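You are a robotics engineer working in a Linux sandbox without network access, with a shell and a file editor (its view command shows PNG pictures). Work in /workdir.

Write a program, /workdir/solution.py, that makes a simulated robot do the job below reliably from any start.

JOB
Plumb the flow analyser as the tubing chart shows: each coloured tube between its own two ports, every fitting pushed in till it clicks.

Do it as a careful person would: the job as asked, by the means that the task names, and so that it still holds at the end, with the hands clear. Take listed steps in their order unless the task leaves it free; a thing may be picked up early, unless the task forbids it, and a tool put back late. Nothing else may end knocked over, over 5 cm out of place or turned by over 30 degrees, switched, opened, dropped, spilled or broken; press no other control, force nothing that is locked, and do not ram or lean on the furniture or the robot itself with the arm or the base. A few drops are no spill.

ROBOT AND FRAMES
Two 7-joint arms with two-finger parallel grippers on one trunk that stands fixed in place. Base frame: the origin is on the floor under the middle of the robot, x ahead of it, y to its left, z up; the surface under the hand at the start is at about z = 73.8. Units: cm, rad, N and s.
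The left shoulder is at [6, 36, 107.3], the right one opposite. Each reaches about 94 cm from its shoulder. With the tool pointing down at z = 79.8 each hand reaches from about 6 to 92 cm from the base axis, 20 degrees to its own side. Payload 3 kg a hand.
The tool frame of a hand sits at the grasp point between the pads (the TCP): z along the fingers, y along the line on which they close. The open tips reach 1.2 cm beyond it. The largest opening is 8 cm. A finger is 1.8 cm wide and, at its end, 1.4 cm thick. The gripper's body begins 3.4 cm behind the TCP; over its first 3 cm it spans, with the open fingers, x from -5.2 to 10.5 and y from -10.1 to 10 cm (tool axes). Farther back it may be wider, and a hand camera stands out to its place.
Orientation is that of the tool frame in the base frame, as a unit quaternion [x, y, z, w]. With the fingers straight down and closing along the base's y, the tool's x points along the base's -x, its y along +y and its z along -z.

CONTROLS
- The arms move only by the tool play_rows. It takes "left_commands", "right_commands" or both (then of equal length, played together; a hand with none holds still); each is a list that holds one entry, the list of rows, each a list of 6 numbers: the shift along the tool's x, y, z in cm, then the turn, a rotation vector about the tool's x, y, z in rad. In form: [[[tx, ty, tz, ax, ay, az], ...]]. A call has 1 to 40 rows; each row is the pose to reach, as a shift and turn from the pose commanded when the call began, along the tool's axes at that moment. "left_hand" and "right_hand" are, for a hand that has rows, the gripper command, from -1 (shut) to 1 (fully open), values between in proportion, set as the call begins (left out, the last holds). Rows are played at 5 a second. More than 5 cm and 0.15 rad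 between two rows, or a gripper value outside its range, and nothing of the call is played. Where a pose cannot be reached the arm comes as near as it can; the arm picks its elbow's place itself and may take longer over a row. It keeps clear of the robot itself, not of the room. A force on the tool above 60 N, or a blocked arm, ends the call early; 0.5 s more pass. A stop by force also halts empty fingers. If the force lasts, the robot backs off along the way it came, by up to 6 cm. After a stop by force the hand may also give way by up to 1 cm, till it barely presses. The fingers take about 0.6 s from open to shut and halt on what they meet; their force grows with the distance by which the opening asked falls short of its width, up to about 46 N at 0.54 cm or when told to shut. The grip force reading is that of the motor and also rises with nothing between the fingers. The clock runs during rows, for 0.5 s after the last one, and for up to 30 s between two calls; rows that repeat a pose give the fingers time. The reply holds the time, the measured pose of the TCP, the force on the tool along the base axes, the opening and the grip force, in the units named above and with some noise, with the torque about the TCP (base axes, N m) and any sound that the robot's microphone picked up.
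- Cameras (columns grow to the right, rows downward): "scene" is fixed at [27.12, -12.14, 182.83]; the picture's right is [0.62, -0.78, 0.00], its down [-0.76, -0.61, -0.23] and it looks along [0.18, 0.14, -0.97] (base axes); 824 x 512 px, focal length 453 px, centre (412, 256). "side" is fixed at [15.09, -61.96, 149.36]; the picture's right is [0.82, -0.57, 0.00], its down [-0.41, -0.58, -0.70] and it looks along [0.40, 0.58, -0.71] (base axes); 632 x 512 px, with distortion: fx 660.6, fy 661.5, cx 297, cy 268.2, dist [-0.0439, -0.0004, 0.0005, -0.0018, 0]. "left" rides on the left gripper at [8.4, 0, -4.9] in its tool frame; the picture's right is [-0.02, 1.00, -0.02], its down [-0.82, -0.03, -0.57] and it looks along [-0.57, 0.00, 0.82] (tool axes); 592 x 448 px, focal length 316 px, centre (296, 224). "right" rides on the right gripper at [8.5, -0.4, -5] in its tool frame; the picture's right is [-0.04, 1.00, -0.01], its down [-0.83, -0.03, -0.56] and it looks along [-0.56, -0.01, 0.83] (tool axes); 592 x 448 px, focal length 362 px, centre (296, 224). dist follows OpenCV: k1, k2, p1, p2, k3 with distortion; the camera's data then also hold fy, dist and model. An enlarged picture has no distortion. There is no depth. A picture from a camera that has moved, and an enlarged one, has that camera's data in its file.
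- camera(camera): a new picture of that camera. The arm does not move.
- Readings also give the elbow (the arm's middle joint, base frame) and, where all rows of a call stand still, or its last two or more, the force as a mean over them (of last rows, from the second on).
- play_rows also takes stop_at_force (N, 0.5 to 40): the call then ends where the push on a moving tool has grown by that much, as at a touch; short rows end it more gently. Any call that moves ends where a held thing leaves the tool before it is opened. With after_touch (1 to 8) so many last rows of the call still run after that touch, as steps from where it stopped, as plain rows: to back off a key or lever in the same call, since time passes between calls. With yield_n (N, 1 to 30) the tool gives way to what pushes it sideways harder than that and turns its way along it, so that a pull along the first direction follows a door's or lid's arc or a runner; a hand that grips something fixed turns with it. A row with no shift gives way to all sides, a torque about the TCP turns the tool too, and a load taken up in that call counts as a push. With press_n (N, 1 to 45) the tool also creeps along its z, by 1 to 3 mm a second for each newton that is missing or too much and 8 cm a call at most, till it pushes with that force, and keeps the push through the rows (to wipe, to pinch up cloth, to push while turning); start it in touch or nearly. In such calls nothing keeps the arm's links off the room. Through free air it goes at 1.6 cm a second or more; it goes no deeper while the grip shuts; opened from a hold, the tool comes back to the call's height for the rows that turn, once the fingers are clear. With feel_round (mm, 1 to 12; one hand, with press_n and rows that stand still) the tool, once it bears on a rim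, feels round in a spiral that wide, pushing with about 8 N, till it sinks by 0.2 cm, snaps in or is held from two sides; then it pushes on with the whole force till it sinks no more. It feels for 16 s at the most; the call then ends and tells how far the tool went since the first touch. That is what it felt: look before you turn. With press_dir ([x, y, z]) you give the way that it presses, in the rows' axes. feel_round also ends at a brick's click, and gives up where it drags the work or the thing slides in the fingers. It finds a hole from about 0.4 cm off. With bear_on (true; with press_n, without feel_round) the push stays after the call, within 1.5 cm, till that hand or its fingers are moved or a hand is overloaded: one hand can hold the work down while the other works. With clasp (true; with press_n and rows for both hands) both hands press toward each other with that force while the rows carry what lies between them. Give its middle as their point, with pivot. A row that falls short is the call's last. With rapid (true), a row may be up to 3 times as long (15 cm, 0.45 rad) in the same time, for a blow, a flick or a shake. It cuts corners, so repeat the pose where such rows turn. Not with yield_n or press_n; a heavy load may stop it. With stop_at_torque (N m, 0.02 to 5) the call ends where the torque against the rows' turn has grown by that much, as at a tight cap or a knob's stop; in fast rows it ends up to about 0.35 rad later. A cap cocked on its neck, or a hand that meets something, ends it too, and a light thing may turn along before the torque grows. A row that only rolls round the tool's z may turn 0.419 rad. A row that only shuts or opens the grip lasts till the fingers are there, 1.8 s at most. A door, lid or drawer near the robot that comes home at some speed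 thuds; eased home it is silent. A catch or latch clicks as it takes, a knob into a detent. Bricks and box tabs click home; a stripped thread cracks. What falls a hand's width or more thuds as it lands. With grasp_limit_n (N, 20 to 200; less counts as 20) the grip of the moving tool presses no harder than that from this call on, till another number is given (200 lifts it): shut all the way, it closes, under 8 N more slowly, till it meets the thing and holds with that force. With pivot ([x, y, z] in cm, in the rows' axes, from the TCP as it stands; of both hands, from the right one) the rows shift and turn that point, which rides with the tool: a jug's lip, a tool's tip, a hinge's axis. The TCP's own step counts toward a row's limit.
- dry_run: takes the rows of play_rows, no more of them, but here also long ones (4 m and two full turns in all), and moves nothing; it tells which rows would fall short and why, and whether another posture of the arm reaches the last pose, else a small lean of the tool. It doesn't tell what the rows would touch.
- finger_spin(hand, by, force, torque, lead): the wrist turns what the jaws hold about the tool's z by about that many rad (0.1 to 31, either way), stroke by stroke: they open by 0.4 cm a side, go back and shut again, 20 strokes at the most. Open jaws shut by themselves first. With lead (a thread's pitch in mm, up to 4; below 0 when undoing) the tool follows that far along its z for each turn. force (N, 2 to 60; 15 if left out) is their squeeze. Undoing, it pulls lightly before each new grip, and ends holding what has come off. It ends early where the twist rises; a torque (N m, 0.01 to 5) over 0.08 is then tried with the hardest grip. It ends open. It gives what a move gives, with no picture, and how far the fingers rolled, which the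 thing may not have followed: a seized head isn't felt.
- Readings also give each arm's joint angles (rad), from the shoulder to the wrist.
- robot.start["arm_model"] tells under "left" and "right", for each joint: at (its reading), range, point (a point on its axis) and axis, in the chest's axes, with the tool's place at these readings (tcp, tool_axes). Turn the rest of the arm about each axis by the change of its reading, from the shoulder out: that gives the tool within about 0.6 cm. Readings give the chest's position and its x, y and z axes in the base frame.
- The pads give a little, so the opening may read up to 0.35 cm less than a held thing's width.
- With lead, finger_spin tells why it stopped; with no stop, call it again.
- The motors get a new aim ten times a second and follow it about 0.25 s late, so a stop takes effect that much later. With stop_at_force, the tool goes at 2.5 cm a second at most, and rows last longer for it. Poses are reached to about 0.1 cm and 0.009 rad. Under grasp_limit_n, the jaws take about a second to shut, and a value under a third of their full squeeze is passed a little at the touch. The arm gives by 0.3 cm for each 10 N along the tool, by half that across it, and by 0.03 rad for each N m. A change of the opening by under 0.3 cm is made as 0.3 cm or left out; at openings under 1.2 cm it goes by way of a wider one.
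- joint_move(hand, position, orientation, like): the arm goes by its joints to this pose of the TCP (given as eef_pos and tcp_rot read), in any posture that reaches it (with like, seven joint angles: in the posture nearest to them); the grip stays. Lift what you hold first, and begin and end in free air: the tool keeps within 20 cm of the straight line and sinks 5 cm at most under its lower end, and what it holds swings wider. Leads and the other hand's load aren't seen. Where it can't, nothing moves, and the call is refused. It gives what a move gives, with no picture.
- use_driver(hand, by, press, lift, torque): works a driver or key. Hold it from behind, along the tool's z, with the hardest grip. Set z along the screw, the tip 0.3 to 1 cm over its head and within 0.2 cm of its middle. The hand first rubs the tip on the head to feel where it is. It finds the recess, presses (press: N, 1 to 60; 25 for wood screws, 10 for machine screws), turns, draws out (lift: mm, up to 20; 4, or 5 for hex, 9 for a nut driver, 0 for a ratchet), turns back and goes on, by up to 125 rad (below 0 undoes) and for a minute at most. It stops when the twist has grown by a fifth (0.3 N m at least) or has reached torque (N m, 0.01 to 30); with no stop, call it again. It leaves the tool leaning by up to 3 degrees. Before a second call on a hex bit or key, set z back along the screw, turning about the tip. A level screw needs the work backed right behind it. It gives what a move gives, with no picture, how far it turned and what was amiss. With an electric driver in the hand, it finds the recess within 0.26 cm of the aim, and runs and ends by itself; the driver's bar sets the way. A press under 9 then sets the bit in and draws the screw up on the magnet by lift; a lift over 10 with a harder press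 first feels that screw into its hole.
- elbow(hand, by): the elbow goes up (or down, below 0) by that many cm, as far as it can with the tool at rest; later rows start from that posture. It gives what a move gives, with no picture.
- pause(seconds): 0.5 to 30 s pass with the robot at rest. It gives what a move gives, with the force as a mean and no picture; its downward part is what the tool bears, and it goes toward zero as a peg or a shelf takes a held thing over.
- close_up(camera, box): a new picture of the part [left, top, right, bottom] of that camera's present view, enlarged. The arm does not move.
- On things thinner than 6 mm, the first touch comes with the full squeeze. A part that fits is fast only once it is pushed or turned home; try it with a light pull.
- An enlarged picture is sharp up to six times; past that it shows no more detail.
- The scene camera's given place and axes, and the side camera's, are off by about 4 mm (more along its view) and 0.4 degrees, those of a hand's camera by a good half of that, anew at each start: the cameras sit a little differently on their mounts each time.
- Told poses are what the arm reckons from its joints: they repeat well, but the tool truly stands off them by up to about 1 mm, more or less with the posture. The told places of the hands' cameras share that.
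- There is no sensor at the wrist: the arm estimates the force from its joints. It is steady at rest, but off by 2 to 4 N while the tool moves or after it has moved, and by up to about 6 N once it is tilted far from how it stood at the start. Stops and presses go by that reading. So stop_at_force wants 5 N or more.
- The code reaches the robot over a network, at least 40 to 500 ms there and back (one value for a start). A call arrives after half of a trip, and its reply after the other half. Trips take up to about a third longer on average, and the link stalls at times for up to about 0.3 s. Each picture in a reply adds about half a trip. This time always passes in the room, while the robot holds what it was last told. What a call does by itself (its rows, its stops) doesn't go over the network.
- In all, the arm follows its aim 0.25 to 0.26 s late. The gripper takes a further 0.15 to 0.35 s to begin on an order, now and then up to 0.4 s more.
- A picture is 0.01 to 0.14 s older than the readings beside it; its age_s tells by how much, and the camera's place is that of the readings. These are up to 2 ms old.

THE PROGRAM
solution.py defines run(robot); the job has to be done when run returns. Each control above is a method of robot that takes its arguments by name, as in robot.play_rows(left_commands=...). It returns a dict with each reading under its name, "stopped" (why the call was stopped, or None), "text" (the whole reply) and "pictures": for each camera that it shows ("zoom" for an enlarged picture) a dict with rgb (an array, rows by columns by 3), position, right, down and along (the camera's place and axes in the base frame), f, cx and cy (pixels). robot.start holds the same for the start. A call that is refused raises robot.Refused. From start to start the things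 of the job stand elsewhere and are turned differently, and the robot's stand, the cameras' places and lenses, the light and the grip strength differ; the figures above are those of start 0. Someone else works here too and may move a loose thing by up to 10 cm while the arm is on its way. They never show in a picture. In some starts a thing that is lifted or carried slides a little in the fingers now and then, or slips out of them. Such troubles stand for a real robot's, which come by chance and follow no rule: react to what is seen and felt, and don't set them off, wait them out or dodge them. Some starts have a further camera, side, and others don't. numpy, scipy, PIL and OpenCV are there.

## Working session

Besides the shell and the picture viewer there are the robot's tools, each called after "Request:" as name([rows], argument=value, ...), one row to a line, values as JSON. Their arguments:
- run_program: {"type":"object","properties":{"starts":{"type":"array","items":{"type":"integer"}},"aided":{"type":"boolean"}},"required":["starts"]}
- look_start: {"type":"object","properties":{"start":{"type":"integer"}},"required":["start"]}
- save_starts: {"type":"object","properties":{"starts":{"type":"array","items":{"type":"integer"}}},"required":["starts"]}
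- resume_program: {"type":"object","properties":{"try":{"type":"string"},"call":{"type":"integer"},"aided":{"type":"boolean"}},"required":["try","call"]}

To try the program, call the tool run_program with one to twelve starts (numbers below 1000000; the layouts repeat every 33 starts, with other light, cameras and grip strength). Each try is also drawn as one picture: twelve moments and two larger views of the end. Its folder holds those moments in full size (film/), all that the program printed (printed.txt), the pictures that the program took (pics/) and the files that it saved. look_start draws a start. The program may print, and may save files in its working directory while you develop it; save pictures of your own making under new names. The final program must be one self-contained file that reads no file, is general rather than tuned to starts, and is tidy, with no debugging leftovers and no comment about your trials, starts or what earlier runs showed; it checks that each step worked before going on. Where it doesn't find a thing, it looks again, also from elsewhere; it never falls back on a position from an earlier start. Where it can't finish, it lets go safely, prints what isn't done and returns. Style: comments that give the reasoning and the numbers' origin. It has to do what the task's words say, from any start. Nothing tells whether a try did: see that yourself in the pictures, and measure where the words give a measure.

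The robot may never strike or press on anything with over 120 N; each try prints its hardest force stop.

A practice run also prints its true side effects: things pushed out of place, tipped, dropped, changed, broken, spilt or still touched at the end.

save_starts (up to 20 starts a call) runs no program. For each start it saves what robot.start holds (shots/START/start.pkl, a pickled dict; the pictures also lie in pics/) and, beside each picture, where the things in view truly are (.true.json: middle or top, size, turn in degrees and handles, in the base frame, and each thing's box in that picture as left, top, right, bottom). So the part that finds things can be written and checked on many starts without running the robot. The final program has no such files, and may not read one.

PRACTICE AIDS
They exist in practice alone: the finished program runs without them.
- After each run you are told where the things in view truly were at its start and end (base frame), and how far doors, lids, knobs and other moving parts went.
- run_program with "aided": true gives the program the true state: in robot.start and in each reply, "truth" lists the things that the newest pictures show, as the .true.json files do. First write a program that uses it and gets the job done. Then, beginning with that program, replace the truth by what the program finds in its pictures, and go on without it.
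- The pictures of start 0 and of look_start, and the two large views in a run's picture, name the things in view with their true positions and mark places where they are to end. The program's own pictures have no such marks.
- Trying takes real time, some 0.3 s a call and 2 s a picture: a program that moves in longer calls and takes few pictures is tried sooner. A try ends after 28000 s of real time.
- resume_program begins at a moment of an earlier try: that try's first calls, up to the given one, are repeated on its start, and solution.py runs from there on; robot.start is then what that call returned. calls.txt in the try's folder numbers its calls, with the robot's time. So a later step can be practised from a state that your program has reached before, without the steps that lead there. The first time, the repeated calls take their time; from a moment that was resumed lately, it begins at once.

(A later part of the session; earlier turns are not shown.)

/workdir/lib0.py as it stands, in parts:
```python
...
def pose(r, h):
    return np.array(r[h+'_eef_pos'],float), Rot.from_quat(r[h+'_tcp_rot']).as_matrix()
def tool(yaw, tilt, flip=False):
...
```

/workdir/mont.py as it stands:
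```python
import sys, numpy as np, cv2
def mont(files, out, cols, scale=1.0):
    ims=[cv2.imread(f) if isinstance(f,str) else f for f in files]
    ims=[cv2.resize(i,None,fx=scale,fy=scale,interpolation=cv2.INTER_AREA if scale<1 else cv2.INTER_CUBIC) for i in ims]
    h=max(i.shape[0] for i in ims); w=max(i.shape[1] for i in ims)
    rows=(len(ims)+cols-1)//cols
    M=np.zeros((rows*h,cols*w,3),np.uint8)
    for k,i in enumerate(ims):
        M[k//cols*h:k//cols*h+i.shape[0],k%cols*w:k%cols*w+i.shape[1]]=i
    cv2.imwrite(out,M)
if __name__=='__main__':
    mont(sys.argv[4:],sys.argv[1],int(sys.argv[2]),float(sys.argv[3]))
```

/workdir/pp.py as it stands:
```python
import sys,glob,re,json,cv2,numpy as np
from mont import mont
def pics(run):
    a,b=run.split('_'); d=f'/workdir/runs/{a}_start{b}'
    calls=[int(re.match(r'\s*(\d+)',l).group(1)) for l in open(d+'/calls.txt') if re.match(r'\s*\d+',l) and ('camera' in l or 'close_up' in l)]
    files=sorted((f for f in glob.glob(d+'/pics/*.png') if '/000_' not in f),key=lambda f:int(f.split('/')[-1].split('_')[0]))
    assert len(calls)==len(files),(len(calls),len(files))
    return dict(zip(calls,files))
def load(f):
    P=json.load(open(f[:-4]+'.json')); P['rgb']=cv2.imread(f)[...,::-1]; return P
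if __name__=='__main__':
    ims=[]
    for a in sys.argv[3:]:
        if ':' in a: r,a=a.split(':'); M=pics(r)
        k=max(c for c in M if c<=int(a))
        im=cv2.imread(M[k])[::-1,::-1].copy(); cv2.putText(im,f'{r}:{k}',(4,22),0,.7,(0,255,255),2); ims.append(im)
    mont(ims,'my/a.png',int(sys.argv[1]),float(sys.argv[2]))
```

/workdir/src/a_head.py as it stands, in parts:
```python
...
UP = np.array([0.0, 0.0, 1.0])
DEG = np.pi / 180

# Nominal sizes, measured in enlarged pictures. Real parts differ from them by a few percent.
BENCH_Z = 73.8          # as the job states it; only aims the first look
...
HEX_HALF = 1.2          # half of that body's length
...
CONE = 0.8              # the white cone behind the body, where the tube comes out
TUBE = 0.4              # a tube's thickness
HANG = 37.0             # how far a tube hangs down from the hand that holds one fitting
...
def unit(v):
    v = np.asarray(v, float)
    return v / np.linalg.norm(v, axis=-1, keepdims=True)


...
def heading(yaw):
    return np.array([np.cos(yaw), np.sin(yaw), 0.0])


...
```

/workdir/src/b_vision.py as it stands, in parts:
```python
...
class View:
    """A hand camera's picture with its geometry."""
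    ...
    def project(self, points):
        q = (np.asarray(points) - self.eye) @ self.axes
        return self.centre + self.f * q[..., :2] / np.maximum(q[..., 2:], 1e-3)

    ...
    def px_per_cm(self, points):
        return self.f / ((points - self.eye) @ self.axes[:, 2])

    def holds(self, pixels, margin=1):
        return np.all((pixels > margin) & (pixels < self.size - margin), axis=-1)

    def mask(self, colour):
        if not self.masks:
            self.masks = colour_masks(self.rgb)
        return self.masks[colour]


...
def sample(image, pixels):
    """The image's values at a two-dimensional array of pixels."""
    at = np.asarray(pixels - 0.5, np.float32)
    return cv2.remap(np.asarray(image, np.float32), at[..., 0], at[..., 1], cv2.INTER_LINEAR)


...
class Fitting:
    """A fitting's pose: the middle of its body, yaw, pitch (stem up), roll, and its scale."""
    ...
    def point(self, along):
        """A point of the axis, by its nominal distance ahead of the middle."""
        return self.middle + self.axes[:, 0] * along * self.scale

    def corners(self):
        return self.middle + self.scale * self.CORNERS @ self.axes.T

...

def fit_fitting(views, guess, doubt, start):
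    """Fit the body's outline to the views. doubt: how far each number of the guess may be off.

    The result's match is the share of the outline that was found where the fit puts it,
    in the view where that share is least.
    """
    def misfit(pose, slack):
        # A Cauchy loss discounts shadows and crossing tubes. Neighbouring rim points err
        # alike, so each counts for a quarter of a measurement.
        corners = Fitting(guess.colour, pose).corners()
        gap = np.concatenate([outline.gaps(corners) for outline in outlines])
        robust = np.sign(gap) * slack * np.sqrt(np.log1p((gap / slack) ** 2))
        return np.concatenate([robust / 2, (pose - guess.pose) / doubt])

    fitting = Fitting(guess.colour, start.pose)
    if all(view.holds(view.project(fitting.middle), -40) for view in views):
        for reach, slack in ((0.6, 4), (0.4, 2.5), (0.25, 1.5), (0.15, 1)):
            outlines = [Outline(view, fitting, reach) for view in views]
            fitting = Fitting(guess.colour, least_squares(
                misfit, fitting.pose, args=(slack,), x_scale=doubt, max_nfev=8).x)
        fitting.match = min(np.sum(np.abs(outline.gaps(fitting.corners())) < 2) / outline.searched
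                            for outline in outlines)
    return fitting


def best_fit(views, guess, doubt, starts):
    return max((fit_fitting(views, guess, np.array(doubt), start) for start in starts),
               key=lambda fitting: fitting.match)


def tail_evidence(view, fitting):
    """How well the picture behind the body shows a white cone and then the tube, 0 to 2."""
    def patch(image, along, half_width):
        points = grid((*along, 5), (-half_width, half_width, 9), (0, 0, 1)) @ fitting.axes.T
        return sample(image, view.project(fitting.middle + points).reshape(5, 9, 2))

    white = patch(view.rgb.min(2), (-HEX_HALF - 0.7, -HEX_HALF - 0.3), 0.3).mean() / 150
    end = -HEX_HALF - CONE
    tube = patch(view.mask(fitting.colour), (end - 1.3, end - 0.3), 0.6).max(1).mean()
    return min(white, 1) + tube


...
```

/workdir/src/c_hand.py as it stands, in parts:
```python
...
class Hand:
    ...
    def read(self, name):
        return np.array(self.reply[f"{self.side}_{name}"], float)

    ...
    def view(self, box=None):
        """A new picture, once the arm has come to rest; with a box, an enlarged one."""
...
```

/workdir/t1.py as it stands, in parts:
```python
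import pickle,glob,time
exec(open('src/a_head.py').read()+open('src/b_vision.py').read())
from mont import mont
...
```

View /workdir/my/a.png

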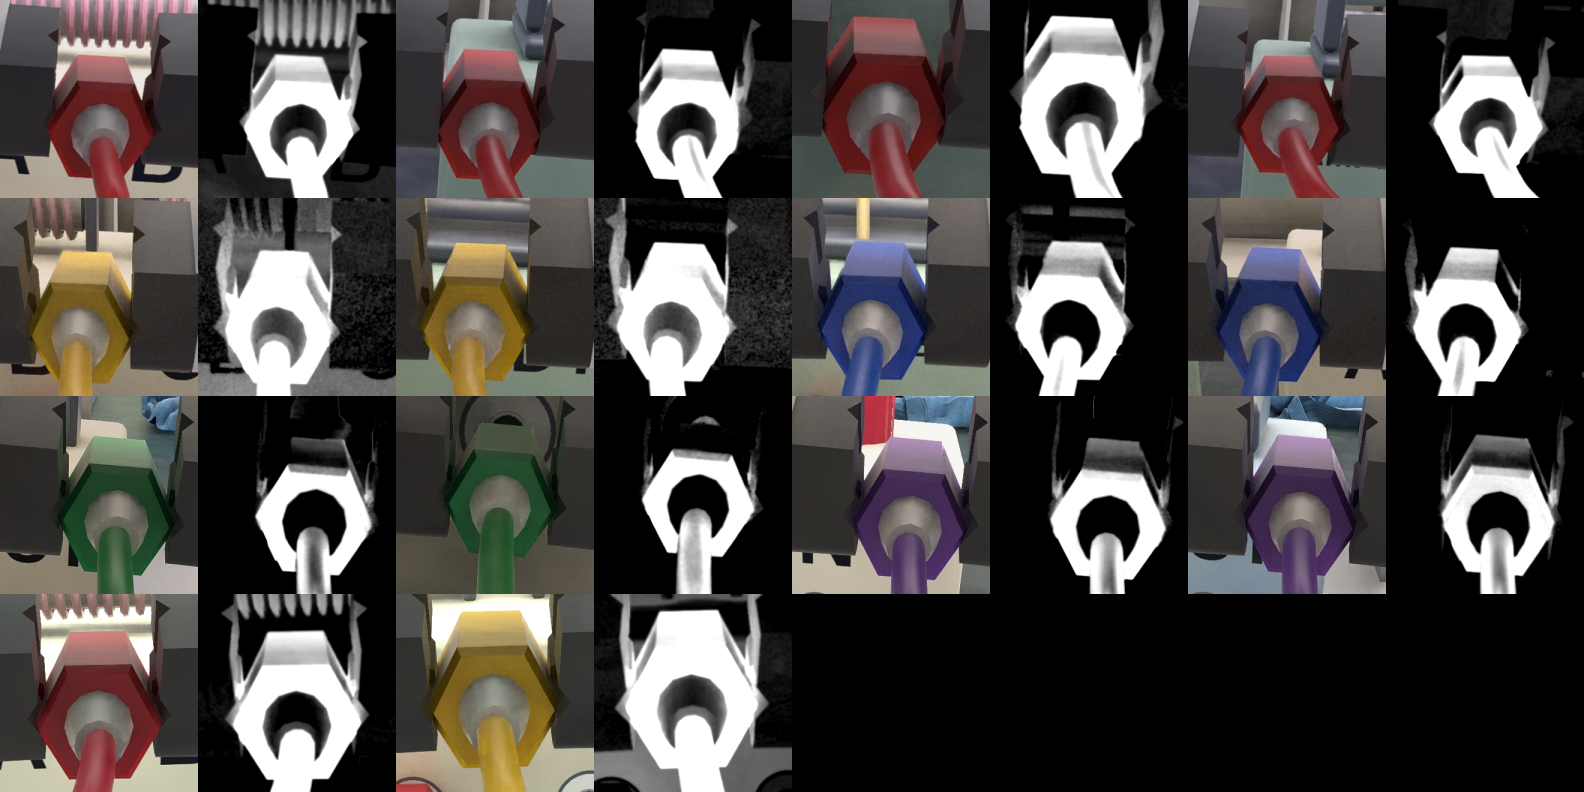

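```bash
cd /workdir && python3 - <<'E'
s=open('src/b_vision.py').read()
a=s.index('    def corners(self)'); b=s.index('def tail_evidence')
s=s[:a]+'''    def placed(self, shape):
        """Points given in the nominal fitting's own axes, in the base frame."""
        return self.middle + self.scale * shape @ self.axes.T

    def changed(self, shift=(0, 0, 0), pitch=0, roll=0):
        return Fitting(self.colour, self.pose + [*shift, 0, pitch, roll, 0])


def body_rims(view, fitting):
    """Sixty points round the body's outline, in its own axes, and their normals in the picture."""
    corners = view.project(fitting.placed(Fitting.CORNERS))
    hull = cv2.convexHull(corners.astype(np.float32), returnPoints=False)[:, 0]
    hull = np.append(hull, hull[0])
    sides = np.diff(corners[hull], axis=0)
    way = np.append(0, np.cumsum(np.linalg.norm(sides, axis=1)))
    at = (np.arange(60) + 0.5) / 60 * way[-1]
    shape = np.column_stack([np.interp(at, way, axis) for axis in Fitting.CORNERS[hull].T])
    return shape, unit(sides[np.searchsorted(way, at) - 1])[:, ::-1] * [1, -1]


def tail_rims(view, fitting):
    """The same for a fitting in the fingers, which is seen from behind.

    Glare whitens its top face there, so the rims used are the rear face's lower outline and
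    the upper halves of the cone's foot and of the tube's root, whose offset tells the pitch.
    """
    shape, normals = body_rims(view, fitting)
    rear = shape[:, 0] < 0.1 - HEX_HALF
    rims = [(shape[rear], normals[rear])]
    spokes = np.array([[0, np.sin(a), np.cos(a)]
                       for a in fitting.roll + np.linspace(-75, 75, 16) * DEG])
    for behind, radius, outward in ((0, CONE_RADIUS, -1), (CONE, TUBE / 2, 1)):
        circle = [-HEX_HALF - behind, 0, 0] + radius * spokes
        near, far = (view.project(fitting.placed(circle + k * spokes)) for k in (0, 0.1 * outward))
        rims.append((circle, unit(far - near)))
    return [np.vstack(part) for part in zip(*rims)]


class Outline:
    """Where the fitting's colour ends in a view, searched for across the expected rims.

    Where the colour runs on, as into the tube, nothing is found.
    """

    def __init__(self, view, fitting, rims, reach):
        self.view, self.px_per_cm = view, view.px_per_cm(fitting.middle)
        self.blur = 0.015 + 0.5 / self.px_per_cm
        shape, normals = rims(view, fitting)
        points = view.project(fitting.placed(shape))
        steps = np.linspace(-1, 1, 61) * (reach + self.blur) * self.px_per_cm
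        lines = points[:, None] + steps[:, None] * normals[:, None]
        inside = sample(view.mask(fitting.colour), lines) > 0.5
        rim = inside[:, :-1] & ~inside[:, 1:] & view.holds(lines[:, 1:])
        between = (steps[:-1] + steps[1:]) / 2
        nearest = between[np.argmin(np.where(rim, np.abs(between), np.inf), axis=1)]
        found = rim.any(1)
        self.shape, self.normals = shape[found], normals[found]
        self.rim = (points + normals * nearest[:, None])[found]
        self.searched = max(np.sum(view.holds(points) | found), 20)

    def gaps(self, fitting):
        """How far a fitting's rims are from those found, in blur widths."""
        off = self.view.project(fitting.placed(self.shape)) - self.rim
        return np.sum(off * self.normals, axis=1) / self.px_per_cm / self.blur


def fit_fitting(views, guess, doubt, starts, rims=body_rims):
    """Fit a fitting's pose to the views, from each of the starts, and give the best.

    doubt tells how far each number of the guess may be off. The result's match is the share
    of the rims found where the fit puts them, in the view where that share is least.
    """
    def misfit(pose, outlines, slack):
        # A Cauchy loss discounts shadows and crossing tubes. Neighbouring rim points err
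        # alike, so each counts for a quarter of a measurement.
        fitting = Fitting(guess.colour, pose)
        gap = np.concatenate([outline.gaps(fitting) for outline in outlines])
        robust = np.sign(gap) * slack * np.sqrt(np.log1p((gap / slack) ** 2))
        return np.concatenate([robust / 2, (pose - guess.pose) / doubt])

    def refine(fitting):
        for reach, slack in ((0.6, 4), (0.4, 2.5), (0.25, 1.5), (0.15, 1)):
            outlines = [Outline(view, fitting, rims, reach) for view in views]
            fitting = Fitting(guess.colour, least_squares(
                misfit, fitting.pose, args=(outlines, slack), x_scale=doubt, max_nfev=8).x)
        fitting.match = min(np.sum(np.abs(outline.gaps(fitting)) < 2) / outline.searched
                            for outline in outlines)
        return fitting

    if not all(view.holds(view.project(guess.middle), -80) for view in views):
        return Fitting(guess.colour, guess.pose)
    return max(map(refine, starts), key=lambda fitting: fitting.match)


'''+s[b:]
s=s.replace('best_fit(','fit_fitting(')
open('src/b_vision.py','w').write(s)
s=open('src/a_head.py').read()
s=s.replace('TUBE = 0.4 ','CONE_RADIUS = 0.43      # at its foot\nTUBE = 0.4 ')
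open('src/a_head.py','w').write(s)
E
cat > t4.py <<'E'
import re,sys,json
exec(open('t1.py').read().split("if __name__")[0])
from pp import pics,load
ims=[]
for run in ('011_3','011_16','011_0'):
    M=pics(run); a,b=run.split('_'); S=pickle.load(open(f'shots/{b}/start.pkl','rb'))
    lines=open(f'runs/{a}_start{b}/dbg.txt').read().split('\n'); o=[]
    for l,nx in zip(lines,lines[1:]):
        w=l.split()
        if w[1]=='==': col,h=w[2],w[4]
        if w[1]=='two': sc=float(w[3][1:])
        if w[1]=='held' and ' port ' in nx:
            v=View(load(M[int(w[0][1:])]),np.zeros(6)); v0=View(S['pictures'][h],np.zeros(6))
            T=v.axes@v0.axes.T; tcp=v.eye+T@(S[h+'_eef_pos']-v0.eye); R=T@Rotation.from_quat(S[h+'_tcp_rot']).as_matrix()
            yaw=np.arctan2(-R[0,1],R[1,1])
            g=Fitting(col,[*(tcp+0.6*heading(yaw)-0.8*UP),yaw,0,0,sc])
            f=fit_fitting([v],g,[.3,.3,.3,.03,.3,1,.01],[g.changed(pitch=p,roll=r) for p in (0,-.25,.25) for r in (0,30*DEG)],tail_rims)
            O=Outline(v,f,tail_rims,.1); gp=O.gaps(f)*O.blur; x=O.shape[:,0]; rr=np.hypot(*O.shape[:,1:].T)
            o.append(f"{col[0]}{w[0]} m{f.match:.2f} p{f.pitch/DEG:.1f}/{w[-1][5:]} y{(f.yaw-yaw)/DEG:.1f} g{np.median(gp[rr>.6]):.3f},{np.median(gp[(rr<.6)&(rr>.3)]):.3f},{np.median(gp[rr<.3]):.3f}")
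            im=v.rgb[...,::-1].copy()
            for p in v.project(f.placed(np.vstack([tail_rims(v,f)[0],body_rims(v,f)[0]]))): cv2.circle(im,tuple(p.astype(int).tolist()),1,(0,255,0),-1)
            c=v.project(f.point(-1.2)).astype(int); im=np.pad(im,((150,150),(150,150),(0,0)))
            ims.append(im[c[1]+20:c[1]+300,c[0]+10:c[0]+290][::-1,::-1].copy())
    print(run,' | '.join(o))
mont(ims[1::3][:8],'my/a.png',4,1)
E
python3 t4.py
```

```text
011_3 r#58 m0.91 p1.8/0 y-0.0 g0.002,-0.006,-0.000 | r#92 m0.84 p1.1/0 y-0.9 g0.006,-0.010,-0.002 | r#112 m0.86 p-0.1/0 y-0.8 g0.004,-0.010,-0.002 | r#131 m0.86 p0.1/0 y-1.0 g0.006,-0.010,-0.004 | r#167 m0.93 p-0.5/-2 y0.2 g0.006,-0.002,-0.012 | r#184 m0.90 p-1.8/-2 y-0.6 g0.002,-0.006,-0.002 | r#204 m0.91 p-2.9/-3 y-0.1 g0.002,-0.006,-0.002 | r#242 m0.93 p-1.4/-2 y-0.6 g0.002,-0.010,-0.006 | r#261 m0.93 p-1.0/-2 y-1.1 g0.002,-0.010,-0.006 | r#279 m0.91 p-0.6/-1 y-0.4 g0.002,-0.006,-0.002
011_16 r#57 m0.95 p-0.8/0 y-0.3 g-0.002,-0.000,-0.002 | r#93 m0.90 p-11.5/-10 y0.6 g-0.002,-0.006,-0.000 | y#136 m0.88 p0.3/0 y-0.2 g-0.000,-0.002,0.002 | y#171 m0.89 p-0.3/0 y-1.3 g0.002,-0.004,-0.002 | b#217 m0.93 p0.6/0 y-0.2 g0.002,-0.002,-0.000 | b#253 m0.91 p-1.0/0 y0.7 g0.002,-0.006,0.000 | g#298 m0.82 p4.4/3 y-0.1 g-0.002,0.002,0.002 | g#333 m0.77 p1.5/-1 y-0.1 g0.002,0.002,0.002 | g#350 m0.83 p-1.2/-1 y-0.1 g-0.002,0.002,0.002 | p#391 m0.81 p1.3/0 y-0.0 g-0.002,0.002,0.002 | p#427 m0.81 p0.9/0 y0.4 g0.002,0.002,0.002
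011_0 r#58 m0.89 p4.0/4 y0.1 g0.002,-0.002,0.002 | r#94 m0.91 p-0.4/0 y-0.3 g-0.002,-0.002,0.002 | y#159 m0.89 p-0.0/0 y-0.2 g-0.002,-0.002,0.002
```

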